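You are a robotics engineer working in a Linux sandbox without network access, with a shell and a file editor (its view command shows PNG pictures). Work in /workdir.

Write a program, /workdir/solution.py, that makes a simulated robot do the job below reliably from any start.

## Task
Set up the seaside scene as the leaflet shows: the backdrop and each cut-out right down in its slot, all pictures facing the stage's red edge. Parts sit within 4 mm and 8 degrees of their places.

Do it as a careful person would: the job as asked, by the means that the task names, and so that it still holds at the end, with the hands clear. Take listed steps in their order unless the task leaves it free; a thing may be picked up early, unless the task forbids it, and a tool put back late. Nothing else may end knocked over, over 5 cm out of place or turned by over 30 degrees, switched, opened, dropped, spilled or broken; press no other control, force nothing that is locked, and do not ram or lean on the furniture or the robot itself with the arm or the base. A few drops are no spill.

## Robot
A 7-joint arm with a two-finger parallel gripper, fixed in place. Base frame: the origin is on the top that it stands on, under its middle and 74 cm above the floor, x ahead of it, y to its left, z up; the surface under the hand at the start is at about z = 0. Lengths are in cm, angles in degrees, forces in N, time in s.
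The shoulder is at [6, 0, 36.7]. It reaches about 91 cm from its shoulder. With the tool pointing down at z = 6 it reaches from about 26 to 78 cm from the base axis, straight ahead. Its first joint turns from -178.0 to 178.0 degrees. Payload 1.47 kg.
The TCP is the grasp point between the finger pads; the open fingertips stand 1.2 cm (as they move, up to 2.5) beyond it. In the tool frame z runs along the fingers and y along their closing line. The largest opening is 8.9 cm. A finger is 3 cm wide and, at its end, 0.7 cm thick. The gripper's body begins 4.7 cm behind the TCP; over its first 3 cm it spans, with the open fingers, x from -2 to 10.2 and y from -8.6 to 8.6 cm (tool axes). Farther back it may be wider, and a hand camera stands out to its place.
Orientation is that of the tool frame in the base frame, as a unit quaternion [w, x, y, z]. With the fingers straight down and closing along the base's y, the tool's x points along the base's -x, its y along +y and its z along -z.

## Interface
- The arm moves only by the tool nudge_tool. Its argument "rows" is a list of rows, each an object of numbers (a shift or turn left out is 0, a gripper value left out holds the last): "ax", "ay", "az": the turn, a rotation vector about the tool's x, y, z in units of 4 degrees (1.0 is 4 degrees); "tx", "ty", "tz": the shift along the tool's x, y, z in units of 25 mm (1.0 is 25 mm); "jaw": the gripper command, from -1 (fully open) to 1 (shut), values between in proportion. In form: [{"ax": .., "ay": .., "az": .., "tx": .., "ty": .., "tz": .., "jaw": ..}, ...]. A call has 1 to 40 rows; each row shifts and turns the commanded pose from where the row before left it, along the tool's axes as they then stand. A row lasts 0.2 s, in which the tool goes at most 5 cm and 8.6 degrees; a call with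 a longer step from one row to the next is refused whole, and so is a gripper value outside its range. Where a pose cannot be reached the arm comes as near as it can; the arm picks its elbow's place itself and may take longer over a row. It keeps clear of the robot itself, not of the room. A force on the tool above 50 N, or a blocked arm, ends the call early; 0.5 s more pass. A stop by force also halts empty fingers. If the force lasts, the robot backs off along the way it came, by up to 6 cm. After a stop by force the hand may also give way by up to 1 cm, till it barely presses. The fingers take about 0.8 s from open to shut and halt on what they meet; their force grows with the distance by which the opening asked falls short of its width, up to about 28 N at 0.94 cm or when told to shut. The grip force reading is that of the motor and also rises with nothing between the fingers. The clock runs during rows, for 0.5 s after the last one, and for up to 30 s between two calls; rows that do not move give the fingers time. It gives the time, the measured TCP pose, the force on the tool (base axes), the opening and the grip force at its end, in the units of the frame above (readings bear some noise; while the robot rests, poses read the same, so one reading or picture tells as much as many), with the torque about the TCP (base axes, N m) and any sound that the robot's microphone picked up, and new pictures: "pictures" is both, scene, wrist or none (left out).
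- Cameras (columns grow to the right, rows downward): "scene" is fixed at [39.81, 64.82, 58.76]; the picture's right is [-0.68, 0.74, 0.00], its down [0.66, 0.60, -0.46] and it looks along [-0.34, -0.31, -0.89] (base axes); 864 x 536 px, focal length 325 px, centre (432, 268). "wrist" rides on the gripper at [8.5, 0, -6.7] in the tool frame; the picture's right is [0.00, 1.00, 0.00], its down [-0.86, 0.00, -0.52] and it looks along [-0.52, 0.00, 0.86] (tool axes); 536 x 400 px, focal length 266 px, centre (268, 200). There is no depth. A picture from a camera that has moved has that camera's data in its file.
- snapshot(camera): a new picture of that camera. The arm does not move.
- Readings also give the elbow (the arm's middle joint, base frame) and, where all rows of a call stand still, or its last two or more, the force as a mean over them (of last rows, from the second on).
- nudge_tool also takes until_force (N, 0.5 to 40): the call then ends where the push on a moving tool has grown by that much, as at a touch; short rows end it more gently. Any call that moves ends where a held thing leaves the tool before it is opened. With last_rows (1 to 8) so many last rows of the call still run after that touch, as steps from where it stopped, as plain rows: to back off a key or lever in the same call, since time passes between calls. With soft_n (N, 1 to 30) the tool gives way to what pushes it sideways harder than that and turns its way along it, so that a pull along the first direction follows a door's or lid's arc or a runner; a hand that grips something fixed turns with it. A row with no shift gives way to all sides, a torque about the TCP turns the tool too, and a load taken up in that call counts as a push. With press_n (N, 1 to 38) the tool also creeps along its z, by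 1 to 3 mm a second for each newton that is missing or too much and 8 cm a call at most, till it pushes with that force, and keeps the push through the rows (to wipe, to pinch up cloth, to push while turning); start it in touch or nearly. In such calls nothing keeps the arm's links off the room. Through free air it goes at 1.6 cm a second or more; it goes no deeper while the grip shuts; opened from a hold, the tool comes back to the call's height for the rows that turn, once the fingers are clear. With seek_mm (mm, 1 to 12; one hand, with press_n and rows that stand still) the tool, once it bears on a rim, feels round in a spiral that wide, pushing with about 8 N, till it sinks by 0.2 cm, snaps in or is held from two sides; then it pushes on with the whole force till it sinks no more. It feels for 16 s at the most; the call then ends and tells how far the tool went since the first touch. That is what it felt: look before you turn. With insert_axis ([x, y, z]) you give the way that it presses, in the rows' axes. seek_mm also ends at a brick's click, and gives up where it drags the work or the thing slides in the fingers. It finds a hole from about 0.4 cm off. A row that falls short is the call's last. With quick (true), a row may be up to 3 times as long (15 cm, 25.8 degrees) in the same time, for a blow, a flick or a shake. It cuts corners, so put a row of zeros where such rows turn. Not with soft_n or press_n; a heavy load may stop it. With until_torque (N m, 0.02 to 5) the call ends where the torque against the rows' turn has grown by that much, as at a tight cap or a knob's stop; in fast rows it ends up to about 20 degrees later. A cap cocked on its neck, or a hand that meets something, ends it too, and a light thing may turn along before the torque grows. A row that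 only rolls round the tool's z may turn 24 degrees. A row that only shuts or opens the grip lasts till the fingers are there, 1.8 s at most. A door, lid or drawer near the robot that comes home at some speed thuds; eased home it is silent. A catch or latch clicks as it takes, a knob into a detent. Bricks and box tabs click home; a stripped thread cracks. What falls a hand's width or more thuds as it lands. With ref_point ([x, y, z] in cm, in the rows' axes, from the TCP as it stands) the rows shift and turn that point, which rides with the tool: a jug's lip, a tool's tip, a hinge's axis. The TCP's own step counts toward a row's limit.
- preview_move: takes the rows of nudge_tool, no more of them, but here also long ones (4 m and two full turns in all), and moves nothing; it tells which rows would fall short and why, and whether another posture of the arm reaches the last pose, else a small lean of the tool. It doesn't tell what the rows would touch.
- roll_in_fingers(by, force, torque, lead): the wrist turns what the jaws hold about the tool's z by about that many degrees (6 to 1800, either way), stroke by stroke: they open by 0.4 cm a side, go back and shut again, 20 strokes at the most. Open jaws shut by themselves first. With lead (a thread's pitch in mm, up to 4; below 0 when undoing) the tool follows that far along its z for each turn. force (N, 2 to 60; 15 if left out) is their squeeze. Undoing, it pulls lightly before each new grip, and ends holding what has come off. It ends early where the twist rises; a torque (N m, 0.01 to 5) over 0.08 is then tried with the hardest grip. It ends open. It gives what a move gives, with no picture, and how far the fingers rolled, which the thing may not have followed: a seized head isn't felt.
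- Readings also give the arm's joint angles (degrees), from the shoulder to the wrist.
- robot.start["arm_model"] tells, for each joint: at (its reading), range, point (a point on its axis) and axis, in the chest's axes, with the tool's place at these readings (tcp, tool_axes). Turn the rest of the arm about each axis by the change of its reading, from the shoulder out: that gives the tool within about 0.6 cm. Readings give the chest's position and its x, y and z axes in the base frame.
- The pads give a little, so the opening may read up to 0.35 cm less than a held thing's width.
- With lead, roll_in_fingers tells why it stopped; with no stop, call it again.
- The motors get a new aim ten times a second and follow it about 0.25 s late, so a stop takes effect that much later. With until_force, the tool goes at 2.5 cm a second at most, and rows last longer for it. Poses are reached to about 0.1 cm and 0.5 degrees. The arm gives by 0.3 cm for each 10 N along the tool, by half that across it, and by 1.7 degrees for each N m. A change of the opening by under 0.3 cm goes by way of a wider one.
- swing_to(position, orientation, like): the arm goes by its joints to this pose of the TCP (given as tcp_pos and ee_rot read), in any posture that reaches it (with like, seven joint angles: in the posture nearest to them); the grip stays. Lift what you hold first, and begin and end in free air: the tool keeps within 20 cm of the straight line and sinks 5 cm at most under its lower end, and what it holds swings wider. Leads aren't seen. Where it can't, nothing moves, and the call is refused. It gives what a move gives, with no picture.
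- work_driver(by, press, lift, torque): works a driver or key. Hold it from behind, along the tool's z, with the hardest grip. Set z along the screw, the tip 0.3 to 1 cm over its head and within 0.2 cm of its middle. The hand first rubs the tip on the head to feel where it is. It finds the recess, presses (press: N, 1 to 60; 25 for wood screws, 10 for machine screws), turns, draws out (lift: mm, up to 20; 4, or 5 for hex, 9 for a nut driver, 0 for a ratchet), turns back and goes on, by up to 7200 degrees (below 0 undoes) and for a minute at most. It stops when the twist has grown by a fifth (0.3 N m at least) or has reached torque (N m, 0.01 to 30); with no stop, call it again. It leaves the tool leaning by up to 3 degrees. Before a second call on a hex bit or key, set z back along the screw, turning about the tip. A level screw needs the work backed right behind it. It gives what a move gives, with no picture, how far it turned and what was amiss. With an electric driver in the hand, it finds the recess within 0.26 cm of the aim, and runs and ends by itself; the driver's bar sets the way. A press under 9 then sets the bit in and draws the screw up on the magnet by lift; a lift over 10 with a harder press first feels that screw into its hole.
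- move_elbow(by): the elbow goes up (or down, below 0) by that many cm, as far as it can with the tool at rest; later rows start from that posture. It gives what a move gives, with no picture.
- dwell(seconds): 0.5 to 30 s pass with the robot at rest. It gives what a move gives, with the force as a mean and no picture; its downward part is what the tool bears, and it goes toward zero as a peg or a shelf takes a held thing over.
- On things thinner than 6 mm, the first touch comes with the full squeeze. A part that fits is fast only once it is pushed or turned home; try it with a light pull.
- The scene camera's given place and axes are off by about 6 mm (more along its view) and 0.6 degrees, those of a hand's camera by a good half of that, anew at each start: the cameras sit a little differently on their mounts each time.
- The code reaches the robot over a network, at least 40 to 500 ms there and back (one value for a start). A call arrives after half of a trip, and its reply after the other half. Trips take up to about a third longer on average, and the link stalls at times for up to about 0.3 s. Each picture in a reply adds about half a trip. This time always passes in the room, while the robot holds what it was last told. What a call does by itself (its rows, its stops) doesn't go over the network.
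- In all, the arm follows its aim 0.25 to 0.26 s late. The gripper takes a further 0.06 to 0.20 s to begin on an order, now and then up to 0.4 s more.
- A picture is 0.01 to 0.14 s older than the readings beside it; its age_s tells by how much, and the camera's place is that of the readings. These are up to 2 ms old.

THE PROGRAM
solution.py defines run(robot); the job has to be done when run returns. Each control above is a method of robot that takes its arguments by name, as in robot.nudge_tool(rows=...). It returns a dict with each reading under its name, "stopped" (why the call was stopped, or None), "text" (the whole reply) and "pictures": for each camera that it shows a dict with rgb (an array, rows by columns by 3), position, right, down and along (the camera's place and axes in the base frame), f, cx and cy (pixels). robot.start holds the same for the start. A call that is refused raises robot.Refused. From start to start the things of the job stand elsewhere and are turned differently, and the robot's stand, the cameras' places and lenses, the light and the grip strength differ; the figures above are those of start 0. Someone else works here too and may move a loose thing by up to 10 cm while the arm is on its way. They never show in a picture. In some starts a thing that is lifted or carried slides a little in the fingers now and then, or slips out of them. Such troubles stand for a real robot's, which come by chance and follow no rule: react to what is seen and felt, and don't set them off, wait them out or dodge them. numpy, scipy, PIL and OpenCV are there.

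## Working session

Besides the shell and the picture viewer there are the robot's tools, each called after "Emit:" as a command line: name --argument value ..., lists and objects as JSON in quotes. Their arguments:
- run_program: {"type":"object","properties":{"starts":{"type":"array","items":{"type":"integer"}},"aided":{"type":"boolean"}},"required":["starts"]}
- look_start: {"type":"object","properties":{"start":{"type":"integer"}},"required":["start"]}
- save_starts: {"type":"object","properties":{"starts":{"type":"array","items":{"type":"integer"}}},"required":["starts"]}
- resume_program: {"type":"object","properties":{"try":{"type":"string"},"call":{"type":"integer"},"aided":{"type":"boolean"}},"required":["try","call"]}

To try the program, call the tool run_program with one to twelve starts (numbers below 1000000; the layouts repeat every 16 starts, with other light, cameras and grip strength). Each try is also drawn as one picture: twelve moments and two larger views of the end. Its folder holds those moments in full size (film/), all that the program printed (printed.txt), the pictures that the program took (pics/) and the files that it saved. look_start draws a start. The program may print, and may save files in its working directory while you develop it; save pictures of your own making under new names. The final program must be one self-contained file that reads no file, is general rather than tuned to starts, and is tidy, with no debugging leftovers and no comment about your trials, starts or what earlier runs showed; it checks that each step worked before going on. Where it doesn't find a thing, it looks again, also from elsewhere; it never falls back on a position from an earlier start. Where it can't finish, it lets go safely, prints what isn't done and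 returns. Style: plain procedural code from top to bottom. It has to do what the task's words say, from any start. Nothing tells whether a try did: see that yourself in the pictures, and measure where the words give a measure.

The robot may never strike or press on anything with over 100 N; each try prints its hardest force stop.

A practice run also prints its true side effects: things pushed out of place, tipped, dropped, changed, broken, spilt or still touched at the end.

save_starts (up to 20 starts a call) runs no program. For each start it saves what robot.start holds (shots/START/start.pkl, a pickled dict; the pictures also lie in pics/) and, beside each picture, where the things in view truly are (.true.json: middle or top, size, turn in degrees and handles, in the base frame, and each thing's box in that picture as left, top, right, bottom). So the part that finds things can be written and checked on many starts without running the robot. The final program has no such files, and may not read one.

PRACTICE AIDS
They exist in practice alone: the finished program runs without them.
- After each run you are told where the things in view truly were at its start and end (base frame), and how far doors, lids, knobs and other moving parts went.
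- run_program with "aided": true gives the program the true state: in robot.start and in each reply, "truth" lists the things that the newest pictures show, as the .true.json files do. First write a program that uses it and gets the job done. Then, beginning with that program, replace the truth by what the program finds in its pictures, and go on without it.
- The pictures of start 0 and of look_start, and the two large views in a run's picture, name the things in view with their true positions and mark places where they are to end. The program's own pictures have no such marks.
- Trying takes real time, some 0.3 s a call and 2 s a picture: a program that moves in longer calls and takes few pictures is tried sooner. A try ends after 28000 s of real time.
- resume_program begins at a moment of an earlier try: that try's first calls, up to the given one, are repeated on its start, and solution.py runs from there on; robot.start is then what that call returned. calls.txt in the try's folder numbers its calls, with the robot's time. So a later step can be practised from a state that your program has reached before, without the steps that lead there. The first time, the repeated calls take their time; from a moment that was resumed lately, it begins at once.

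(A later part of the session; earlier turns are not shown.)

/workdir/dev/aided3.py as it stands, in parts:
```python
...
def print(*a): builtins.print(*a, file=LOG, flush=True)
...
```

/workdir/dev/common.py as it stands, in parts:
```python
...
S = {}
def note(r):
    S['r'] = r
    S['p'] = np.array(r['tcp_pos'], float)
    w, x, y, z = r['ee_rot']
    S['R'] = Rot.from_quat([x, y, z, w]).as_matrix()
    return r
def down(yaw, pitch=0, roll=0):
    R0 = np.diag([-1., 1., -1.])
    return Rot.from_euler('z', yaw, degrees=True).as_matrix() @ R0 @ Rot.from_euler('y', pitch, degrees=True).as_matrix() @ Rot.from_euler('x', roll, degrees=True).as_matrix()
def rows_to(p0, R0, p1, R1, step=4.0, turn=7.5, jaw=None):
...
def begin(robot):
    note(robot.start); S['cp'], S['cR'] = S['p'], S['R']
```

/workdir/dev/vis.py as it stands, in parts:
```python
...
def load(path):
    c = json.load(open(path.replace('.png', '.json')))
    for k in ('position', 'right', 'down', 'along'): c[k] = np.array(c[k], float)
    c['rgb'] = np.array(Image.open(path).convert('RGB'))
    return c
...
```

View /tmp/m1.png

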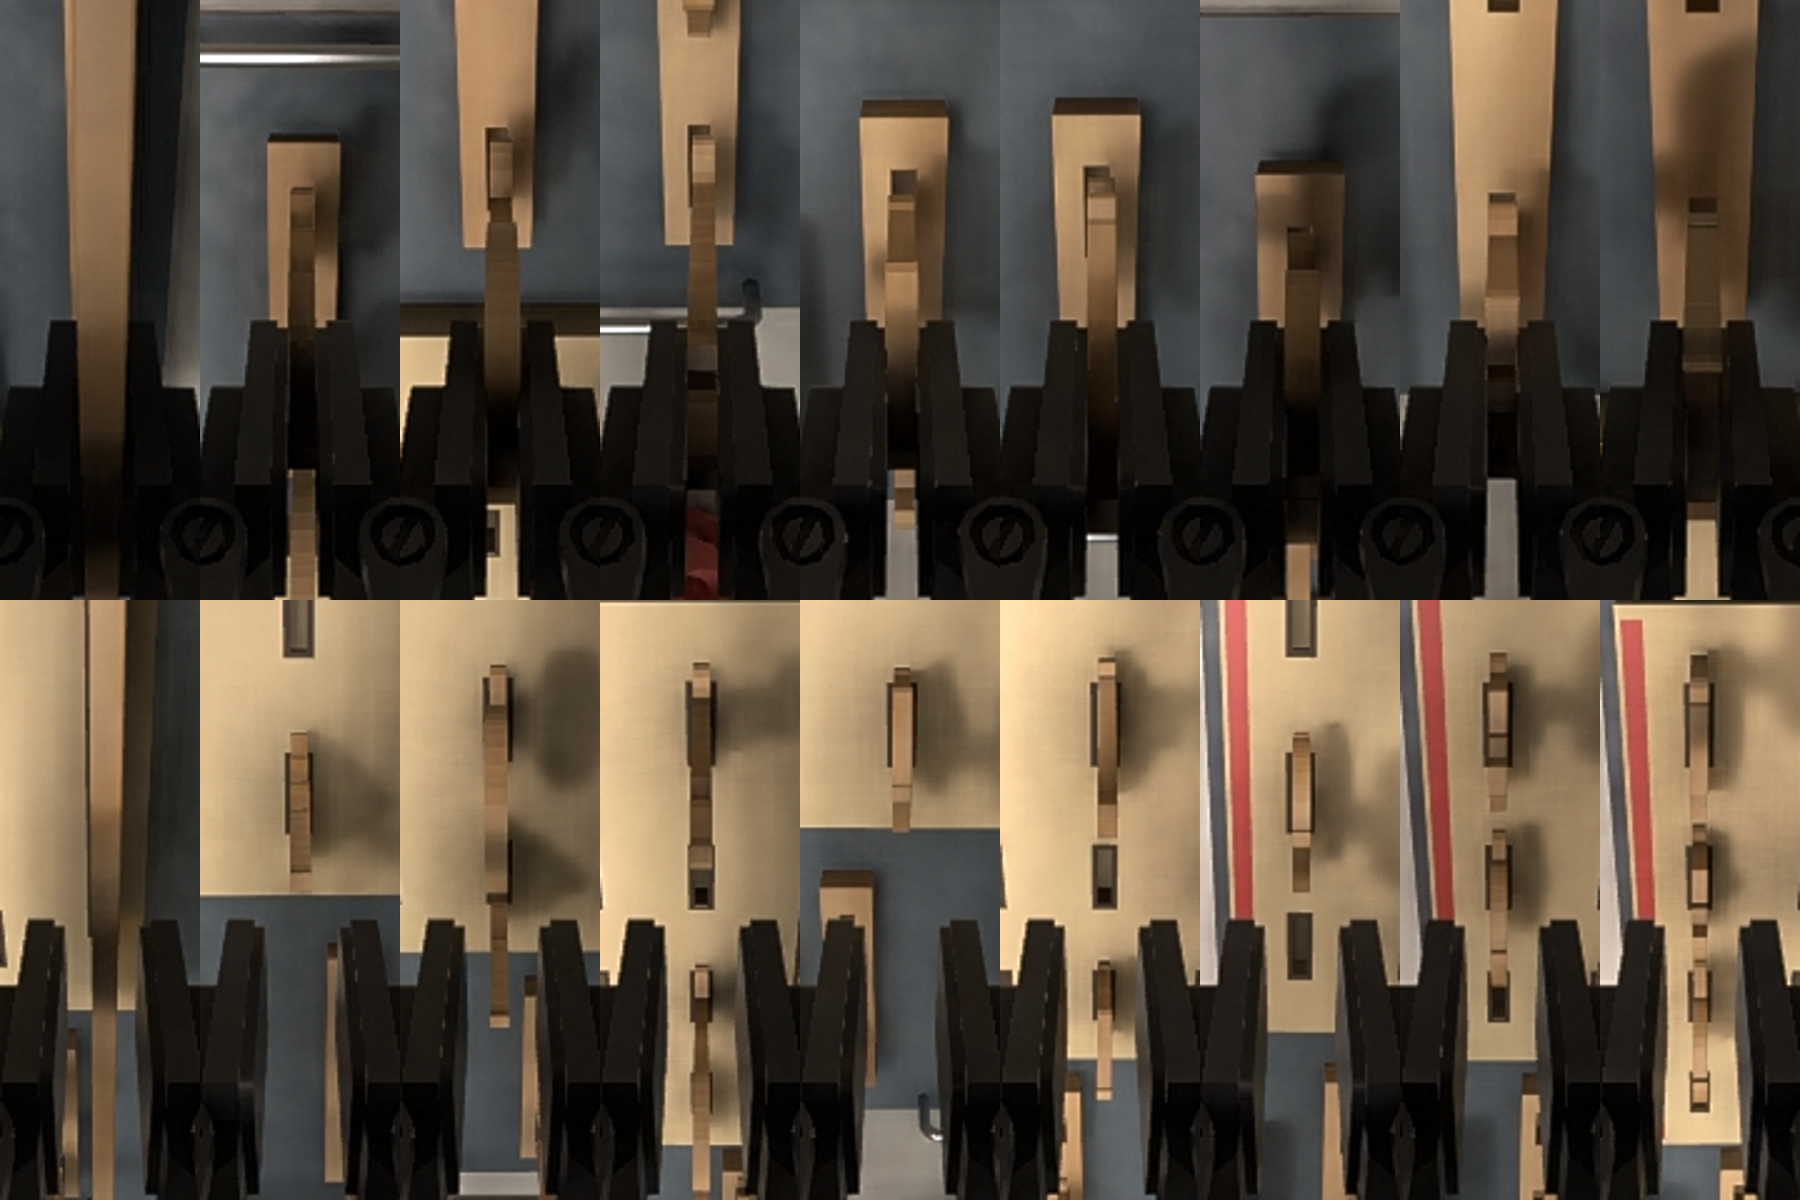

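```bash
cd /workdir; cat dev/slips.py; python3 dev/slips.py 010 | cut -c1-220 | head -90; python3 - <<'E'
import pickle,numpy as np
for i in range(16):
    s=pickle.load(open(f'shots/{i}/start.pkl','rb'))
    c=s['pictures']['scene']; print(i,np.round(c['position']),np.round(c['along'],2),round(c['f']),c['rgb'].shape, s['tcp_pos'])
print(s.keys()); print(s['arm_model'])
E
```

```text
import sys,glob,re
for d in sorted(glob.glob(f'runs/{sys.argv[1]}_*')):
    print('##',d); name=''; last=None
    for l in open(d+'/log.txt'):
        if l.startswith('====='): name=l[6:-1]; last=None
        if 'SLID' in l:
            m=re.search(r'\| d \[(.*?)\] yaw (\S+) tilt (\d+)',l); v=[float(x) for x in m.group(1).split()]+[float(m.group(3))]
            if last is None or max(abs(a-b) for a,b in zip(v[:3],last[:3]))>0.25 or abs(v[3]-last[3])>1: print('  ',name,l.split()[0],v, 'gap',l.split('gap')[1].split()[0])
            last=v
        if re.search('FELL|BAD|no reach',l) or ('MOVED' in l and name not in l): print('  ',name,l[:200].strip())
## runs/010_start10
## runs/010_start11
   sandcastle cut-out pull [-0.01, -0.03, -0.84, 1.0] gap 0.58
## runs/010_start12
   pine tree cut-out over [0.06, 0.07, -0.46, 0.0] gap 0.6
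   balloon cut-out carry [-0.02, -0.04, -0.61, 0.0] gap 0.58
   balloon cut-out BAD
   camper van cut-out carry [0.05, 0.01, -0.58, 1.0] gap 0.61
   camper van cut-out over [-0.01, -0.1, -1.23, 1.0] gap 0.61
## runs/010_start13
## runs/010_start14
## runs/010_start15
   balloon cut-out MOVED seaside backdrop [32.0, 43.0, 9.1] -90.0 -> [32.3, 43.0, 9.1] -90.0 2 t 61.3
   balloon cut-out BAD
   lighthouse cut-out BAD
   parasol cut-out BAD
   sandcastle cut-out MOVED parasol cut-out [12.9, 39.5, 3.8] -90.0 -> [11.8, 39.2, 2.2] -94.0 124 t 138.0
   sandcastle cut-out BAD
   camper van cut-out BAD
## runs/010_start16
## runs/010_start17
   seaside backdrop carry [-0.12, -0.06, -0.53, 0.0] gap 0.6
   beach hut cut-out BAD
   parasol cut-out pull [0.04, -0.02, -0.12, 2.0] gap 0.62
## runs/010_start18
   beach hut cut-out lift [-0.02, 0.17, -0.94, 3.0] gap 0.59
   parasol cut-out carry [0.04, 0.07, -0.32, 2.0] gap 0.59
## runs/010_start20
## runs/010_start21
   seaside backdrop MOVED balloon cut-out [32.5, 59.5, 6.7] -90.0 -> [31.9, 59.5, 6.7] -90.0 8 t 17.8
   seaside backdrop carry [0.0, 10.95, -8.32, 48.0] gap 0.0
   seaside backdrop FELL {'name': 'seaside backdrop', 'centre': [36.9, 48.9, 6.1], 'size': [27.0, 0.6, 14.4], 'yaw': -92.0, 'tilt': 48, 'foot_top_z': [1.0, 11.1]}
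## runs/010_start22
   seaside backdrop in [0.03, -0.11, -0.02, 2.0] gap 0.61
   pine tree cut-out MOVED seaside backdrop [32.2, 42.9, 9.9] -90.0 -> [31.6, 42.9, 9.9] -90.0 5 t 43.9
   pine tree cut-out BAD
   balloon cut-out MOVED seaside backdrop [31.7, 42.9, 9.9] -90.0 -> [32.1, 42.9, 9.9] -90.0 4 t 64.5
   beach hut cut-out BAD
0 [40. 65. 59.] [-0.34 -0.31 -0.89] 325 (536, 864, 3) [25.61, 41.72, 29.1]
1 [ 40. -65.  59.] [ 0.35  0.78 -0.52] 407 (536, 864, 3) [26.94, 24.68, 32.23]
2 [40. 50. 75.] [-0.49  0.06 -0.87] 399 (536, 864, 3) [-1.06, 42.67, 35.53]
3 [40. 65. 59.] [-0.45 -0.35 -0.82] 411 (536, 864, 3) [16.7, 36.94, 27.34]
4 [40. 65. 75.] [-0.44 -0.28 -0.86] 346 (536, 864, 3) [41.86, 19.71, 35.64]
5 [ 5. 65. 59.] [ 0.63 -0.25 -0.74] 423 (536, 864, 3) [42.44, 32.42, 32.07]
6 [ 5. 65. 59.] [ 0.27 -0.52 -0.81] 310 (536, 864, 3) [41.76, 33.29, 33.14]
7 [  5. -64.  59.] [ 0.25  0.95 -0.2 ] 428 (536, 864, 3) [29.24, 34.95, 29.84]
8 [40. 50. 59.] [-0.46  0.17 -0.87] 323 (536, 864, 3) [5.35, 41.64, 28.74]
9 [ 40. -49.  59.] [ 0.17  0.97 -0.19] 345 (536, 864, 3) [8.35, 48.29, 26.48]
10 [ 40. -49.  59.] [-0.15  0.89 -0.44] 341 (536, 864, 3) [17.86, 37.58, 33.22]
11 [ 5. 65. 75.] [ 0.13 -0.36 -0.92] 323 (536, 864, 3) [45.88, 27.29, 31.74]
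12 [40. 65. 59.] [-0.4  -0.47 -0.79] 322 (536, 864, 3) [-10.29, 40.37, 33.44]
13 [ 5. 65. 59.] [ 0.63 -0.   -0.77] 369 (536, 864, 3) [33.33, 37.8, 31.11]
14 [ 40. -65.  59.] [ 0.34  0.83 -0.44] 384 (536, 864, 3) [12.94, 48.93, 26.97]
15 [ 40. -50.  59.] [-0.05  0.86 -0.5 ] 356 (536, 864, 3) [6.96, 51.27, 29.8]
dict_keys(['stopped', 'text', 'clock', 'tcp_pos', 'ee_rot', 'contact_force', 'wrist_torque', 'finger_gap', 'grasp_force', 'joint angles', 'elbow', 'chest position', 'chest axes', 'pictures', 'arm_model'])
{'at': [83.13, 9.69, 6.14, 110.04, -1.19, 60.32, -90.25], 'range': [[-175.0, 175.0], [-116.0, 118.0], [-175.0, 175.0], [-3.0, 181.0], [-175.0, 175.0], [-95.0, 178.0], [-175.0, 175.0]], 'point': [[6.0, 0.0, 0.0], [6.0, 0.0, 0.0], [6.59, 4.9, 28.89], [6.65, 10.07, 28.01], [6.94, 43.67, 17.78], [6.94, 43.67, 17.78], [6.97, 51.27, 8.08]], 'axis': [[0.0, 0.0, 1.0], [-0.9928, 0.1196, 0.0], [0.0201, 0.1671, 0.9857], [-0.9997, 0.0142, 0.018], [0.0034, 0.8688, -0.4951], [-1.0, 0.0039, -0.0001], [0.0001, 0.0001, -1.0]], 'slides': [False, False, False, False, False, False, False], 'tcp': [6.97, 51.27, -6.9], 'tool_axes': [[-1.0, -0.0004, -0.0001], [-0.0004, 1.0, 0.0001], [0.0001, 0.0001, -1.0]]}
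```

```bash
cd /workdir; cat > dev/exp_ins.py <<'E'
import builtins
LOG=open('log.txt','w')
def print(*a): builtins.print(*a, file=LOG, flush=True)
T = {}
def truth(r):
    for t in r.get('truth', []): T[t['name']] = t
def mv(robot, p, R, step=4.0, gap=None, **kw):
    jaw = None if gap is None else float(np.clip(1 - 2 * gap / 8.9, -1, 1))
    rows = rows_to(S['p'], S['R'], np.array(p, float), R, step, jaw=jaw)
    r = note(robot.nudge_tool(rows=rows, **kw)); truth(r)
    return r
def settle(robot, p, R, L=0):
    es=[]
    for i in range(4):
        mv(robot, p, R)
        e = S['p'] + S['R'][:,2]*L - (p + R[:,2]*L); es.append(np.round(e,2))
        if np.abs(e[:2]).max() < 0.06: break
    print('   settle', *es)
def grip(robot, gap):
    r = note(robot.nudge_tool(rows=[{'jaw': float(np.clip(1 - 2 * gap / 8.9, -1, 1))}])); truth(r)
def run(robot):
    begin(robot); truth(robot.start)
    mv(robot, [22, 40, 36], down(0), pictures='both')
    mv(robot, [26, 40, 26], down(-90), gap=1.6)
    R = down(-90)
    st = np.array(T['slotted stage']['centre'])
    for name, dx, dy, gz in [('lighthouse cut-out', 3, 10.5, 11.5), ('camper van cut-out', -7, -3.5, 6.5)]:
        c = np.array(T[name]['centre']); g = np.array([c[0], c[1], gz])
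        mv(robot, g + [0,0,12], R, gap=1.6); settle(robot, g + [0,0,4], R); settle(robot, g, R)
        grip(robot, -1); g0 = S['p'].copy(); R0 = S['R'].copy()
        tab = R0.T @ (np.array([c[0], c[1], 1.3]) - g0)
        mv(robot, g + [0,0,3], R, step=0.7); mv(robot, g + [0,0,14], R)
        t = np.array([st[0] + dx, st[1] + dy, 3.3]) - R @ tab
        mv(robot, [t[0], t[1], gz + 14], R)
        for mode in 'ABCD':
            for off in [(0,0),(0.15,0),(-0.25,0),(0,0.2),(0,-0.35),(0,0.5)]:
                o = np.array([*off, 0.4])
                settle(robot, t + o, R, tab[2])
                t0 = S['r']['clock']; p0 = S['p'] + S['R'] @ tab - [st[0] + dx, st[1] + dy, 3.3]
                n = 8
                if mode == 'A': r = robot.nudge_tool(rows=[{'tz': 2.0/n/2.5}]*n, until_force=6)
                if mode == 'B': r = robot.nudge_tool(rows=[{'tz': 2.0/n/2.5}]*n, until_force=6, soft_n=1)
                if mode == 'C': r = robot.nudge_tool(rows=[{}]*15, press_n=5, soft_n=1)
                if mode == 'D': r = robot.nudge_tool(rows=[{}]*3, press_n=6, seek_mm=4)
                note(r); truth(r)
                p1 = S['p'] + S['R'] @ tab - [st[0] + dx, st[1] + dy, 3.3]
                print(name[:6], mode, off, np.round(p0,2), '->', np.round(p1,2), 'F', r['contact_force'], r['wrist_torque'], 'dt %.1f' % (r['clock']-t0), 'rot', np.round(np.degrees(Rot.from_matrix(R.T @ S['R']).as_rotvec()),1), T[name]['centre'], T[name]['tilt'], T[name]['foot_top_z'], (r['stopped'] or '')[:150])
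                if off == (0.15,0): print(r['text'][:600])
                mv(robot, S['p'] + [0,0,2.0], S['R'], step=0.7)
        settle(robot, t + [0,0,0.4], R, tab[2])
        note(robot.nudge_tool(rows=[{'tz': 2.0/8/2.5}]*8, until_force=6, soft_n=1))
        grip(robot, 1.4); mv(robot, [t[0], t[1], 24], R); print(T[name])
E
cat dev/common.py dev/exp_ins.py > solution.py
```

```text
(no output)
```

Emit:
run_program --starts '[0]' --aided true

```text
start 0: the program ran to its end; ended at 401 s after 227 calls; force stops 0; side effects: none; picture: runs/011_start0/film.png
truly, at the start (base frame, cm): seaside backdrop middle [39.0, 61.0, 8.5], turned -90.0 degrees; lighthouse cut-out middle [29.5, 14.0, 6.8], turned -90.0 degrees; balloon cut-out middle [27.5, 64.5, 6.7], turned -90.0 degrees; pine tree cut-out middle [27.5, 72.0, 6.4], turned -90.0 degrees; sailing boat cut-out middle [29.5, 21.6, 5.5], turned -90.0 degrees; beach hut cut-out middle [19.5, 21.5, 5.0], turned -90.0 degrees; camper van cut-out middle [18.5, 64.5, 4.1], turned -90.0 degrees; sandcastle cut-out middle [19.5, 14.0, 4.2], turned -90.0 degrees; parasol cut-out middle [18.5, 72.0, 4.7], turned -90.0 degrees; slotted stage middle [24.0, 43.0, 2.2], turned -90.0 degrees; cut-out board middle [27.5, 43.0, 2.1], turned -90.0 degrees
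truly, at the end (base frame, cm): seaside backdrop middle [39.0, 61.0, 8.5], turned -90.0 degrees; lighthouse cut-out middle [27.0, 53.1, 8.8], turned -90.0 degrees; balloon cut-out middle [27.5, 64.5, 6.7], turned -90.0 degrees; pine tree cut-out middle [27.5, 72.0, 6.4], turned -90.0 degrees; sailing boat cut-out middle [29.5, 21.6, 5.5], turned -90.0 degrees; beach hut cut-out middle [19.5, 21.5, 5.0], turned -90.0 degrees; camper van cut-out middle [16.7, 39.3, 4.7], turned -90.0 degrees; sandcastle cut-out middle [19.5, 14.0, 4.2], turned -90.0 degrees; parasol cut-out middle [18.5, 72.0, 4.7], turned -90.0 degrees; slotted stage middle [23.7, 42.9, 2.2], turned -90.0 degrees; cut-out board middle [27.5, 43.0, 2.1], turned -90.0 degrees
```

```bash
cd /workdir; cut -c1-260 runs/011_start0/log.txt | grep -v '^[a-z_ ]*:' | sed 's/  */ /g'
```

```text
 settle [0.17 0.02 0.15] [-0.1 -0.04 -0.07] [0. 0.06 0.08] [-0.06 -0.09 -0.08]
 settle [ 0.04 -0.03 0.07]
 settle [ 0.12 -0.28 -0.21] [-0.07 0.08 0.01] [0.08 0.04 0.03] [-0.09 0. -0.03]
lighth A (0, 0) [-0.09 -0. 0.37] -> [-0.05 0.07 -1.4 ] F [0.0, 0.1, 2.2] [-0.07, 0.03, 0.03] dt 2.3 rot [-0.2 -0. -0.2] [27.0, 53.6, 7.4] 0 [1.9, 13.0] 
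 settle [ 0.09 0.03 -0.06] [-0.13 0.02 -0.03] [ 0.03 -0. 0.11]
lighth A (0.15, 0) [0.18 0. 0.51] -> [ 0.19 -0. -0.01] F [0.3, 1.5, 0.2] [0.01, 0.0, 0.03] dt 1.4 rot [-0.2 -0. 0.3] [27.2, 53.6, 8.8] 0 [3.3, 14.4] stopped in row 4: the force on the tool changed by as much as was asked; the commanded pose now lies on t
joints allow a turn about the tool's z of: [230.0, -190.0]
stopped in row 4: the force on the tool changed by as much as was asked; the commanded pose now lies on the row's line, as far along as the tool got
 settle [0.11 0.05 0.09] [-0.08 -0.03 -0.06] [0.01 0.03 0.09]
lighth A (-0.25, 0) [-0.24 0.03 0.49] -> [-0.13 -0.06 -1.39] F [1.1, -1.2, 1.7] [0.01, -0.16, 0.03] dt 2.3 rot [-0.2 -0.2 0.3] [26.9, 53.5, 7.4] 1 [1.9, 13.0] 
 settle [ 0.02 -0.09 -0.01] [0.1 0.03 0.02] [-0.18 0.08 0.03] [0.04 0.02 0.06]
lighth A (0, 0.2) [0.04 0.22 0.46] -> [ 0.02 0.22 -0.01] F [0.4, 0.0, 0.2] [0.0, -0.01, 0.01] dt 1.3 rot [ 0.1 -0.1 0.3] [27.1, 53.8, 8.8] 0 [3.3, 14.4] stopped in row 3: the force on the tool changed by as much as was asked; the commanded pose now lies on t
 settle [ 0.15 -0.03 0.02] [-0.07 -0.03 0.01] [0.03 0.07 0.03] [ 0.03 0. -0.03]
lighth A (0, -0.35) [ 0.03 -0.35 0.37] -> [-0.06 -0.34 -0.01] F [0.1, -0.5, -0.3] [0.02, 0.02, -0.03] dt 1.5 rot [ 0.2 -0.3 0.2] [27.0, 53.2, 8.8] 1 [3.3, 14.4] stopped in row 4: the force on the tool changed by as much as was asked; the commanded pose now l
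 settle [0.03 0.12 0.06] [-0.01 -0.03 -0.02]
lighth A (0, 0.5) [-0.01 0.47 0.38] -> [0.01 0.48 0.02] F [-0.8, -0.2, -0.4] [0.01, 0.0, 0.03] dt 1.5 rot [ 0.1 -0.2 0.2] [27.1, 54.0, 8.9] 1 [3.3, 14.4] stopped in row 4: the force on the tool changed by as much as was asked; the commanded pose now lies on
 settle [0.04 0. 0. ]
lighth B (0, 0) [0.04 0. 0.4 ] -> [0.04 0.01 0. ] F [-0.4, 0.4, -0.1] [-0.01, 0.04, 0.0] dt 1.3 rot [-0.2 -0.2 -0.1] [27.1, 53.6, 8.8] 0 [3.3, 14.4] stopped in row 4: the force on the tool changed by as much as was asked; the commanded pose now lies on the 
 settle [-0.07 0.13 0.06] [ 0.07 -0.09 -0.09] [-0.04 0.01 0. ]
lighth B (0.15, 0) [0.11 0.01 0.4 ] -> [0.14 0.07 0.02] F [0.1, 0.9, 0.0] [-0.02, 0.0, 0.01] dt 1.5 rot [0.2 0.2 0.4] [27.2, 53.6, 8.8] 0 [3.3, 14.4] stopped in row 5: the force on the tool changed by as much as was asked; the commanded pose now lies on the ro
joints allow a turn about the tool's z of: [230.0, -190.0]
stopped in row 5: the force on the tool changed by as much as was asked; the commanded pose now lies on the row's line, as far along as the tool got
 settle [0.09 0.04 0.12] [-0.06 -0.03 -0.08]
lighth B (-0.25, 0) [-0.31 -0.03 0.32] -> [-0.24 -0.02 -1.39] F [-1.1, 0.4, 0.9] [0.03, -0.02, -0.03] dt 2.5 rot [-0.1 -0.1 -0.2] [26.8, 53.5, 7.4] 0 [1.9, 13.0] stopped in row 8: the force on the tool changed by as much as was asked; the commanded pose now l
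 settle [0.07 0.01 0.06] [-0.13 0.01 -0.06] [0.04 0.02 0.02]
lighth B (0, 0.2) [0.04 0.22 0.42] -> [0.12 0.14 0.02] F [-0.2, 1.1, -0.3] [0.02, 0.02, -0.01] dt 1.5 rot [-0.1 -0.1 0.4] [27.1, 53.7, 8.8] 0 [3.3, 14.4] stopped in row 5: the force on the tool changed by as much as was asked; the commanded pose now lies on t
 settle [0.06 0.06 0.08] [-0.12 -0.11 -0.14] [0.01 0.08 0.06] [ 0.02 -0.03 -0.02]
lighth B (0, -0.35) [ 0.02 -0.38 0.38] -> [ 0.09 -0.36 0. ] F [-0.1, -0.1, 0.6] [0.03, 0.02, 0.03] dt 1.3 rot [-0.2 -0. -0.2] [27.1, 53.2, 8.8] 0 [3.3, 14.4] stopped in row 4: the force on the tool changed by as much as was asked; the commanded pose now li
 settle [ 0.02 -0.05 0.05]
lighth B (0, 0.5) [0.02 0.45 0.45] -> [-0.02 0.45 0.01] F [-0.3, 0.1, 0.4] [-0.01, 0.02, 0.03] dt 1.5 rot [-0.1 -0.1 -0.2] [27.0, 54.0, 8.8] 0 [3.3, 14.4] stopped in row 5: the force on the tool changed by as much as was asked; the commanded pose now lies on
 settle [0.08 0.02 0.05] [-0.09 -0.11 0.03] [-0.05 0.01 0. ]
lighth C (0, 0) [-0.05 0.01 0.4 ] -> [-0.14 0.02 -1.4 ] F [0.1, -0.1, 4.5] [0.0, 0.03, -0.01] dt 3.7 rot [ 0.6 0. -0.2] [27.0, 53.6, 7.4] 1 [1.9, 13.0] 
 settle [-0.04 0.07 0.05] [ 0.03 -0.01 -0.04]
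lighth C (0.15, 0) [ 0.18 -0.01 0.36] -> [0.24 0.02 0. ] F [-0.5, -0.6, 6.4] [-0.06, 0.05, -0.02] dt 3.7 rot [ 0.2 -0.2 0.3] [27.3, 53.6, 8.8] 0 [3.3, 14.4] 
joints allow a turn about the tool's z of: [230.0, -190.0]
 settle [-0.03 -0.06 -0.01]
lighth C (-0.25, 0) [-0.28 -0.06 0.39] -> [-0.22 -0.05 -1.39] F [0.3, -0.8, 4.0] [-0.03, 0.0, -0.01] dt 3.7 rot [ 0.2 -0.5 -0.2] [26.8, 53.6, 7.4] 0 [1.9, 13.0] 
 settle [ 0.06 -0.08 0.04] [-0.11 0.03 0. ] [ 0.08 0.13 -0.03] [-0. -0.06 0.09]
lighth C (0, 0.2) [-0. 0.14 0.49] -> [0.06 0.18 0. ] F [-0.1, 0.2, 4.4] [-0.07, 0.04, 0.04] dt 3.7 rot [ 0.2 -0.5 -0.2] [27.1, 53.8, 8.8] 0 [3.3, 14.4] 
 settle [-0.03 0.02 0.06]
lighth C (0, -0.35) [-0.03 -0.33 0.46] -> [ 0.05 -0.32 0. ] F [-0.5, 0.1, 4.8] [0.0, -0.02, 0.0] dt 3.6 rot [-0.2 -0.4 0.2] [27.1, 53.3, 8.8] 0 [3.3, 14.4] 
 settle [0.08 0.04 0.03] [ 0.07 0.01 -0.01] [-0.19 0.03 -0.04] [0.05 0.01 0.11]
lighth C (0, 0.5) [0.05 0.51 0.51] -> [0.06 0.53 0.01] F [-0.7, -1.1, 4.9] [-0.05, 0.03, -0.01] dt 3.7 rot [-0.2 -0.5 0. ] [27.1, 54.2, 8.8] 0 [3.3, 14.4] 
 settle [-0.02 -0.06 0.1 ] [ 0.01 0.05 -0.14]
lighth D (0, 0) [0.01 0.05 0.26] -> [-0.2 -0.1 -1.39] F [-0.3, -0.5, 0.7] [-0.03, 0.04, -0.02] dt 7.7 rot [-1.2 -0.6 -0.4] [26.7, 53.5, 7.5] 1 [1.9, 13.0] stopped in row 3: it sank and bears again, or is held from two sides; the commanded pose is now the mea
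 settle [0.02 0.04 0.13]
lighth D (0.15, 0) [0.17 0.04 0.53] -> [-0.2 0.02 -1.39] F [0.1, 0.9, 0.6] [-0.03, 0.0, -0.01] dt 8.4 rot [-1.1 -0.9 -0.4] [26.7, 53.6, 7.5] 2 [1.9, 13.1] stopped in row 3: it sank and bears again, or is held from two sides; the commanded pose is now the mea
joints allow a turn about the tool's z of: [230.0, -190.0]
stopped in row 3: it sank and bears again, or is held from two sides; the commande
 settle [-0.03 0.02 -0.06]
lighth D (-0.25, 0) [-0.28 0.02 0.34] -> [-0.23 -0.15 -1.5 ] F [2.2, -4.1, 6.2] [-0.28, -0.21, -0.03] dt 18.6 rot [-0.6 -0.2 -0.2] [26.8, 53.4, 7.4] 1 [1.9, 13.0] 
 settle [0.14 0.01 0. ] [-0.04 0.09 0.03] [-0.03 0.01 0.03]
lighth D (0, 0.2) [-0.03 0.21 0.43] -> [-0.42 0.15 -1.46] F [0.2, -1.1, 0.6] [-0.01, 0.02, 0.03] dt 12.2 rot [-1.2 -0.2 -0.4] [26.5, 53.6, 7.5] 3 [1.9, 13.1] stopped in row 3: it sank and bears again, or is held from two sides; the commanded pose is now the
 settle [-0.04 -0.02 0.07]
lighth D (0, -0.35) [-0.04 -0.37 0.47] -> [-0.47 0.18 -1.46] F [0.8, 0.0, 1.1] [0.0, -0.07, 0.04] dt 15.5 rot [ 1.8 0.3 -0.3] [26.8, 53.5, 7.5] 3 [1.9, 13.1] stopped in row 3: it sank and bears again, or is held from two sides; the commanded pose is now the
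 settle [-0.04 0.1 -0.13] [-0.02 -0.01 0.03]
lighth D (0, 0.5) [-0.02 0.49 0.43] -> [-0.02 0.71 -0.11] F [-2.1, 0.9, 5.4] [0.1, 0.12, -0.02] dt 17.9 rot [0.3 0.6 0. ] [27.0, 54.0, 8.9] 3 [3.2, 14.6] 
 settle [ 0.07 -0. 0.11] [-0.11 -0.02 -0.05] [0.06 0.05 0.01]
{'name': 'lighthouse cut-out', 'centre': [27.0, 53.1, 8.8], 'size': [4.7, 0.6, 11.1], 'yaw': -90.0, 'tilt': 0, 'foot_top_z': [3.3, 14.4]}
 settle [-0.03 0.11 0.17] [-0.14 -0.15 -0.24] [0.02 0.08 0.01] [ 0.05 -0.01 0.04]
 settle [-0.01 0.01 0.01]
 settle [-0. 0.25 0.05] [ 0.01 -0.04 -0.04]
camper A (0, 0) [ 0.01 -0.04 0.36] -> [-0.05 -0.05 0.02] F [0.2, -0.6, 0.9] [0.01, 0.01, -0.03] dt 1.4 rot [ 0.1 0.1 -0.1] [16.9, 39.4, 6.1] 0 [3.3, 8.9] stopped in row 3: the force on the tool changed by as much as was asked; the commanded pose now lies on
 settle [-0.08 0.04 -0.09] [ 0.11 -0.02 0.02] [-0.05 -0.02 -0. ]
camper A (0.15, 0) [ 0.1 -0.02 0.4 ] -> [ 0.08 -0.04 0.04] F [-0.4, 0.7, -0.3] [0.01, 0.01, 0.03] dt 1.4 rot [ 0.1 0.1 -0.2] [17.1, 39.5, 6.1] 0 [3.3, 8.9] stopped in row 3: the force on the tool changed by as much as was asked; the commanded pose now lies
joints allow a turn about the tool's z of: [230.0, -200.0]
stopped in row 3: the force on the tool changed by as much as was asked; the commanded pose now lies on the row's line, as far along as the tool got
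 settle [0.01 0.04 0.01]
camper A (-0.25, 0) [-0.24 0.04 0.41] -> [-0.27 -0.04 -0.09] F [-0.1, -0.4, 0.3] [0.0, -0.02, -0.02] dt 1.5 rot [-0.2 -0.3 -0.2] [16.7, 39.5, 6.0] 0 [3.2, 8.8] stopped in row 4: the force on the tool changed by as much as was asked; the commanded pose now li
 settle [0.03 0.15 0.02] [-0.02 0.02 0.03]
camper A (0, 0.2) [-0.02 0.22 0.43] -> [-0.06 0.22 0.04] F [-0.1, 0.8, 0.6] [0.01, 0.0, -0.01] dt 1.4 rot [ 0.3 0. -0.1] [16.9, 39.7, 6.1] 0 [3.3, 8.9] stopped in row 3: the force on the tool changed by as much as was asked; the commanded pose now lies o
 settle [-0.02 -0.03 -0.03]
camper A (0, -0.35) [-0.02 -0.38 0.37] -> [ 0.02 -0.31 0.04] F [0.1, 0.7, 0.3] [0.01, 0.02, -0.03] dt 1.4 rot [ 0.1 0.1 -0.1] [17.0, 39.2, 6.1] 0 [3.3, 8.9] stopped in row 3: the force on the tool changed by as much as was asked; the commanded pose now lies
 settle [-0.01 -0.06 -0.08]
camper A (0, 0.5) [-0.01 0.44 0.32] -> [0.03 0.48 0.01] F [0.5, -0.2, 0.3] [0.04, 0.0, -0.02] dt 1.3 rot [-0.2 -0.2 0.4] [17.0, 40.0, 6.1] 0 [3.3, 8.9] stopped in row 3: the force on the tool changed by as much as was asked; the commanded pose now lies on t
 settle [-0. -0.03 0.03]
camper B (0, 0) [-0. -0.03 0.43] -> [ 0.04 -0.04 0.06] F [-0.4, 0.7, 1.0] [-0.01, -0.02, -0.02] dt 1.2 rot [ 0.1 0.1 -0.2] [17.0, 39.5, 6.1] 0 [3.3, 8.9] stopped in row 4: the force on the tool changed by as much as was asked; the commanded pose now lies 
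 settle [0.04 0.12 0.09] [ 0.03 -0.08 0.05] [-0.07 0.01 -0.08] [ 0.05 -0.01 -0. ]
camper B (0.15, 0) [ 0.2 -0.01 0.4 ] -> [0.21 0.02 0.03] F [-0.3, -0.3, 0.5] [0.0, 0.01, -0.02] dt 1.2 rot [-0.1 -0.1 -0.2] [17.2, 39.5, 6.1] 0 [3.3, 8.9] stopped in row 3: the force on the tool changed by as much as was asked; the commanded pose now lies on
joints allow a turn about the tool's z of: [230.0, -200.0]
stopped in row 3: the force on the tool changed by as much as was asked; the commanded pose now lies on the row's line, as far along as the tool got
 settle [-0.03 0. -0. ]
camper B (-0.25, 0) [-0.28 0. 0.4 ] -> [-0.26 -0.07 -0.13] F [-0.2, -0.5, 0.9] [-0.03, 0.0, 0.01] dt 1.4 rot [-0.1 -0.1 -0.2] [16.7, 39.4, 5.9] 0 [3.1, 8.7] stopped in row 4: the force on the tool changed by as much as was asked; the commanded pose now lie
 settle [0.05 0. 0.08]
camper B (0, 0.2) [0.05 0.2 0.48] -> [0. 0.25 0.05] F [0.2, 0.0, -0.2] [0.01, -0.03, -0.03] dt 1.3 rot [-0.1 -0.1 -0.2] [17.0, 39.8, 6.1] 0 [3.3, 8.9] stopped in row 3: the force on the tool changed by as much as was asked; the commanded pose now lies on th
 settle [-0.05 -0.06 -0.12] [0.03 0.03 0.03]
camper B (0, -0.35) [ 0.03 -0.32 0.43] -> [-0.01 -0.32 0.02] F [0.4, -0.1, 1.1] [-0.02, 0.0, 0.0] dt 1.2 rot [-0.1 -0.1 -0.2] [17.0, 39.2, 6.1] 0 [3.3, 8.9] stopped in row 3: the force on the tool changed by as much as was asked; the commanded pose now lies 
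 settle [ 0.02 0.03 -0.03]
camper B (0, 0.5) [0.02 0.53 0.37] -> [-0.07 0.56 0.02] F [-0.5, -0.2, 0.4] [0.0, 0.0, -0.01] dt 1.2 rot [-0.1 -0.1 -0.2] [16.9, 40.1, 6.1] 0 [3.3, 8.9] stopped in row 4: the force on the tool changed by as much as was asked; the commanded pose now lies on t
 settle [ 0.04 0.04 -0.05]
camper C (0, 0) [0.04 0.04 0.35] -> [0. 0.06 0.01] F [0.5, -0.2, 3.5] [0.01, 0.03, -0.01] dt 3.8 rot [-0.1 0.1 -0.3] [17.0, 39.6, 6.1] 0 [3.3, 8.9] 
 settle [-0.09 0.08 0.02] [ 0.04 -0.04 0.02]
camper C (0.15, 0) [ 0.19 -0.04 0.42] -> [0.23 0.06 0.02] F [-0.9, 1.5, 4.7] [-0.01, 0.05, 0.03] dt 3.7 rot [-0.1 0.1 0.2] [17.2, 39.6, 6.1] 0 [3.3, 8.9] 
joints allow a turn about the tool's z of: [230.0, -210.0]
 settle [ 0.07 0.03 -0.01] [ 0.04 0. -0.01]
camper C (-0.25, 0) [-0.21 0. 0.39] -> [-0.24 -0.12 -1.38] F [-1.1, -3.5, 7.2] [-0.1, 0.07, -0.01] dt 3.7 rot [-0.1 -0.1 -0.3] [16.7, 39.4, 4.7] 0 [1.9, 7.5] 
 settle [-0.02 0.03 -0.02]
camper C (0, 0.2) [-0.02 0.23 0.38] -> [0.05 0.3 0.02] F [0.5, -0.3, 4.1] [-0.03, -0.04, -0.01] dt 3.6 rot [-0.2 -0. -0.2] [17.0, 39.8, 6.1] 0 [3.3, 8.9] 
 settle [-0.01 0.04 -0.04]
camper C (0, -0.35) [-0.01 -0.31 0.36] -> [-0.05 -0.33 0.01] F [0.2, 1.0, 5.8] [-0.02, -0.01, 0.03] dt 3.6 rot [ 0.3 0.2 -0.2] [16.9, 39.2, 6.1] 0 [3.3, 8.9] 
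 settle [-0.02 0.07 -0.04] [0.02 0.01 0.02]
camper C (0, 0.5) [0.02 0.51 0.42] -> [0.08 0.64 0.03] F [-0.7, 1.3, 4.2] [-0.03, 0.01, 0.02] dt 3.7 rot [-0. 0.3 -0.2] [17.0, 40.1, 6.1] 0 [3.3, 8.9] 
 settle [-0.08 0.08 -0.08] [ 0.1 -0.08 0.06] [-0.06 0.01 0.04]
camper D (0, 0) [-0.06 0.01 0.44] -> [-0.23 -0.16 -1.36] F [0.3, 0.2, -0.3] [0.01, 0.04, -0.01] dt 6.0 rot [-0.6 -0.4 -0.2] [16.7, 39.4, 4.7] 1 [1.9, 7.5] stopped in row 3: it sank and bears again, or is held from two sides; the commanded pose is now the mea
 settle [-0.03 -0.02 -0.03]
camper D (0.15, 0) [ 0.12 -0.02 0.37] -> [-0.25 -0.14 -1.38] F [-0.1, -1.5, 1.2] [-0.04, 0.01, 0.0] dt 7.9 rot [ 0.1 -0.1 -0.3] [16.7, 39.4, 4.7] 0 [1.9, 7.5] stopped in row 3: it sank and bears again, or is held from two sides; the commanded pose is now the 
joints allow a turn about the tool's z of: [230.0, -210.0]
stopped in row 3: it sank and bears again, or is held from two sides; the commanded 
 settle [-0.01 0.02 0.13]
camper D (-0.25, 0) [-0.26 0.02 0.53] -> [-0.24 -0.2 -1.36] F [0.3, 0.1, 1.0] [0.0, 0.02, -0.01] dt 3.8 rot [ 0. -0.2 0.1] [16.7, 39.3, 4.7] 0 [1.9, 7.5] stopped in row 3: it sank and bears again, or is held from two sides; the commanded pose is now the m
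 settle [ 0.07 -0.06 0.03] [0.01 0.08 0.06] [-0.01 -0. 0.04]
camper D (0, 0.2) [-0.01 0.2 0.44] -> [-0.23 -0.13 -1.38] F [0.5, -0.6, 1.6] [-0.05, 0.0, 0.04] dt 6.3 rot [ 0.2 -0.2 -0.3] [16.7, 39.4, 4.7] 0 [1.9, 7.5] stopped in row 3: it sank and bears again, or is held from two sides; the commanded pose is now the me
 settle [ 0. -0.02 0.04]
camper D (0, -0.35) [ 0. -0.37 0.44] -> [-0.22 -0.19 -1.38] F [-0.5, 0.1, 0.4] [-0.02, 0.03, 0.04] dt 6.9 rot [ 0. 0. -0.2] [16.7, 39.3, 4.7] 0 [1.9, 7.5] stopped in row 3: it sank and bears again, or is held from two sides; the commanded pose is now the
 settle [0.03 0.03 0.01]
camper D (0, 0.5) [0.03 0.53 0.41] -> [0.11 0.61 0.01] F [1.3, -4.0, 8.3] [-0.05, -0.06, -0.01] dt 17.5 rot [-0.3 -0.2 0.6] [17.1, 40.1, 6.1] 0 [3.3, 8.9] 
 settle [0.01 0.08 0.04] [-0. -0.05 -0.01]
{'name': 'camper van cut-out', 'centre': [16.7, 39.3, 4.7], 'size': [5.7, 0.6, 5.6], 'yaw': -90.0, 'tilt': 0, 'foot_top_z': [1.9, 7.5]}
```

```bash
cd /workdir; cat > dev/base2.py <<'E'
import builtins
LOG=open('log.txt','w')
def print(*a): builtins.print(*a, file=LOG, flush=True)
T = {}
def truth(r):
    for t in r.get('truth', []): T[t['name']] = t
def mv(robot, p, R, step=4.0, gap=None, still=0, **kw):
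    p = np.array(p, float)
    jaw = None if gap is None else float(np.clip(1 - 2 * gap / 8.9, -1, 1))
    rows = rows_to(S['cp'], S['cR'], p, R, step, jaw=jaw) + [{}] * still
    L = np.linalg.norm(p - S['cp'])
    r = note(robot.nudge_tool(rows=rows, **kw)); truth(r)
    k = min(0.8, 0.3 + L / 30)
    if r['stopped'] or np.linalg.norm(S['p'] - p) > 1: k = 1; print('  stop', r['stopped'], np.round(S['p'] - p, 2))
    S['cp'] = p + k * (S['p'] - p)
    S['cR'] = R @ Rot.from_rotvec((0.3 if k < 1 else 1) * Rot.from_matrix(R.T @ S['R']).as_rotvec()).as_matrix()
    return r
def grip(robot, gap):
    r = note(robot.nudge_tool(rows=[{'jaw': float(np.clip(1 - 2 * gap / 8.9, -1, 1))}])); truth(r)
def aim(eye, target, yaw, off=18.5):
    R0 = down(yaw); a = R0 @ np.array([-np.sin(np.radians(off)), 0, np.cos(np.radians(off))])
    d = np.array(target, float) - eye; d /= np.linalg.norm(d)
    ax = np.cross(a, d); R = Rot.from_rotvec(ax / max(np.linalg.norm(ax), 1e-9) * np.arccos(a @ d)).as_matrix() @ R0
    return np.array(eye) - R @ [8.5, 0, -6.7], R
def look(robot, eye, target, yaw, tag='', off=18.5):
    p, R = aim(np.array(eye, float), target, yaw, off)
    tx = robot.preview_move(rows=rows_to(S['cp'], S['cR'], p, R, 10, 20))['text']
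    if not tx.startswith('every'):
        print('noreach', tag, np.round(p, 1), tx[:200]); return
    r = mv(robot, p, R, still=1, pictures='wrist'); print('look', tag, r['tcp_pos'], r['joint angles'], r['clock'])
E
cat > dev/exp_model.py <<'E'
def put(robot, name, dx, dy):
    R = down(-90)
    t0 = T[name]; c = np.array(t0['centre']); foot, top = t0['foot_top_z']
    if 'boat' in name: c[1] -= 0.1
    g = np.array([c[0], c[1], top - 0.3]); hi = 26
    mv(robot, [g[0], g[1], hi], R, gap=1.6); mv(robot, g + [0, 0, 4], R); mv(robot, g + [0, 0, 3], R); mv(robot, g, R, step=1)
    grip(robot, -1); tab = S['R'].T @ (np.array([c[0], c[1], foot]) - S['p'])
    mv(robot, g + [0, 0, 3], R, step=0.7); mv(robot, [g[0], g[1], hi], R)
    st = np.array(T['slotted stage']['centre'])
    t = np.array([st[0] + dx, st[1] + dy, 3.3]) - R @ tab
    mv(robot, [t[0], t[1], hi], R); mv(robot, t + [0, 0, 2], R)
    for o in [(0, 0), (0, 0.15), (0, -0.15), (0.15, 0), (-0.15, 0)]:
        mv(robot, t + [*o, 0.5], R); mv(robot, t + [o[0], o[1], -1.3], R, step=0.3, until_force=6)
        if S['p'][2] < t[2] - 0.8: break
    grip(robot, 1.4); mv(robot, [t[0], t[1], hi], R); print(T[name])
def run(robot):
    begin(robot); truth(robot.start)
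    mv(robot, [22, 40, 36], down(0), pictures='both')
    st = np.array(T['slotted stage']['centre']) + [0, 0, 1.1]
    for i, (e, yaw) in enumerate([((-8, 0, 28), 0), ((8, 6, 28), -45), ((0, 16, 25), -130), ((-14, 4, 26), -90), ((-2, 8, 30), -90)]):
        look(robot, st + e, st, yaw, f'cal{i}')
    batches = [['lighthouse', 'balloon', 'pine tree', 'sailing boat'], ['beach hut', 'camper van', 'sandcastle', 'parasol']]
    for b, names in enumerate(batches):
        for n, dy in zip(names, (10.5, 3.5, -3.5, -10.5)):
            mv(robot, st + [-5, 0, 32], down(-90), pictures='both')
            put(robot, n + ' cut-out', (-2, -7)[b], dy)
        mv(robot, st + [-12, 0, 28], down(0), gap=8.9)
        x = (-2, -7)[b]
        for dy in (10.5, 3.5, -3.5, -10.5):
            look(robot, st + [x - 16, dy, 11.5 - 2 * b], st + [x, dy, 5 - 2 * b], 0, 'front', off=14)
        mv(robot, st + [-12, 0, 30], down(0))
        look(robot, st + [-8, 0, 28], st, 0, 'stage')
    mv(robot, st + [-12, 18, 30], down(0))
    look(robot, st + [-7, 24, 15], st + [15, 18, 5], 0, 'backdrop', off=14)
    look(robot, st + [-5, 20, 22], st + [15, 18, 5], 0, 'backdrop', off=14)
    look(robot, st + [-6, 25, 20], st + [-1, 25, 0], 0, 'racks')
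    look(robot, st + [-10, 25, 30], st + [-1, 25, 0], 0, 'racks')
    mv(robot, st + [0, 0, 32], down(0))
    look(robot, st + [-2, -20, 24], st + [0, -25, 0], -90, 'racks')
E
cat dev/common.py dev/base2.py dev/exp_model.py > solution.py
```

```text
(no output)
```

Emit:
run_program --starts '[0,13]' --aided true

```text
start 0: the program ran to its end; ended at 248 s after 165 calls; force stops 0; side effects: none; picture: runs/012_start0/film.png
truly, at the start (base frame, cm): seaside backdrop middle [39.0, 61.0, 8.5], turned -90.0 degrees; lighthouse cut-out middle [29.5, 14.0, 6.8], turned -90.0 degrees; balloon cut-out middle [27.5, 64.5, 6.7], turned -90.0 degrees; pine tree cut-out middle [27.5, 72.0, 6.4], turned -90.0 degrees; sailing boat cut-out middle [29.5, 21.6, 5.5], turned -90.0 degrees; beach hut cut-out middle [19.5, 21.5, 5.0], turned -90.0 degrees; camper van cut-out middle [18.5, 64.5, 4.1], turned -90.0 degrees; sandcastle cut-out middle [19.5, 14.0, 4.2], turned -90.0 degrees; parasol cut-out middle [18.5, 72.0, 4.7], turned -90.0 degrees; slotted stage middle [24.0, 43.0, 2.2], turned -90.0 degrees; cut-out board middle [27.5, 43.0, 2.1], turned -90.0 degrees
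truly, at the end (base frame, cm): seaside backdrop middle [39.0, 61.0, 8.5], turned -90.0 degrees; lighthouse cut-out middle [22.2, 53.5, 7.4], turned -90.0 degrees; balloon cut-out middle [21.7, 46.5, 7.3], turned -90.0 degrees; pine tree cut-out middle [27.5, 72.0, 6.4], turned -90.0 degrees; sailing boat cut-out middle [22.0, 32.6, 6.1], turned -90.0 degrees; beach hut cut-out middle [17.0, 53.5, 5.6], turned -90.0 degrees; camper van cut-out middle [16.9, 46.6, 4.7], turned -90.0 degrees; sandcastle cut-out middle [17.0, 39.5, 4.8], turned -90.0 degrees; parasol cut-out middle [18.5, 72.0, 4.7], turned -90.0 degrees; slotted stage middle [24.0, 43.0, 2.2], turned -90.0 degrees; seaside scene leaflet middle [53.5, 8.2, 13.3], turned -90.0 degrees; red t-shirt middle [24.4, -13.9, 3.4]; cut-out board middle [27.5, 43.0, 2.1], turned -90.0 degrees

start 13: the program ran to its end; ended at 300 s after 175 calls; force stops 0; side effects: none; picture: runs/012_start13/film.png
truly, at the start (base frame, cm): seaside backdrop middle [39.0, 61.0, 8.5], turned -90.0 degrees; lighthouse cut-out middle [29.5, 14.0, 6.8], turned -90.0 degrees; balloon cut-out middle [27.5, 64.5, 6.7], turned -90.0 degrees; pine tree cut-out middle [27.5, 72.0, 6.4], turned -90.0 degrees; sailing boat cut-out middle [29.5, 21.6, 5.5], turned -90.0 degrees; beach hut cut-out middle [19.5, 21.5, 5.0], turned -90.0 degrees; camper van cut-out middle [18.5, 64.5, 4.1], turned -90.0 degrees; sandcastle cut-out middle [19.5, 14.0, 4.2], turned -90.0 degrees; parasol cut-out middle [18.5, 72.0, 4.7], turned -90.0 degrees; slotted stage middle [24.0, 43.0, 2.2], turned -90.0 degrees; cut-out board middle [27.5, 43.0, 2.1], turned -90.0 degrees; seaside scene leaflet middle [54.0, 8.5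, 13.3], turned -90.0 degrees
truly, at the end (base frame, cm): seaside backdrop middle [39.0, 61.0, 8.5], turned -90.0 degrees; lighthouse cut-out middle [22.0, 53.5, 7.4], turned -90.0 degrees; balloon cut-out middle [22.2, 46.5, 7.3], turned -90.0 degrees; pine tree cut-out middle [27.5, 72.0, 6.4], turned -90.0 degrees; sailing boat cut-out middle [22.0, 32.6, 6.1], turned -90.0 degrees; beach hut cut-out middle [17.0, 53.5, 5.6], turned -90.0 degrees; camper van cut-out middle [17.0, 46.5, 4.7], turned -90.0 degrees; sandcastle cut-out middle [17.0, 39.5, 4.8], turned -90.0 degrees; parasol cut-out middle [18.5, 72.0, 4.7], turned -90.0 degrees; slotted stage middle [24.0, 43.0, 2.2], turned -90.0 degrees; seaside scene leaflet middle [54.0, 8.5, 13.3], turned -90.0 degrees; red t-shirt middle [24.4, -14.0, 3.4]; cut-out board middle [27.5, 43.0, 2.1], turned -90.0 degrees
```

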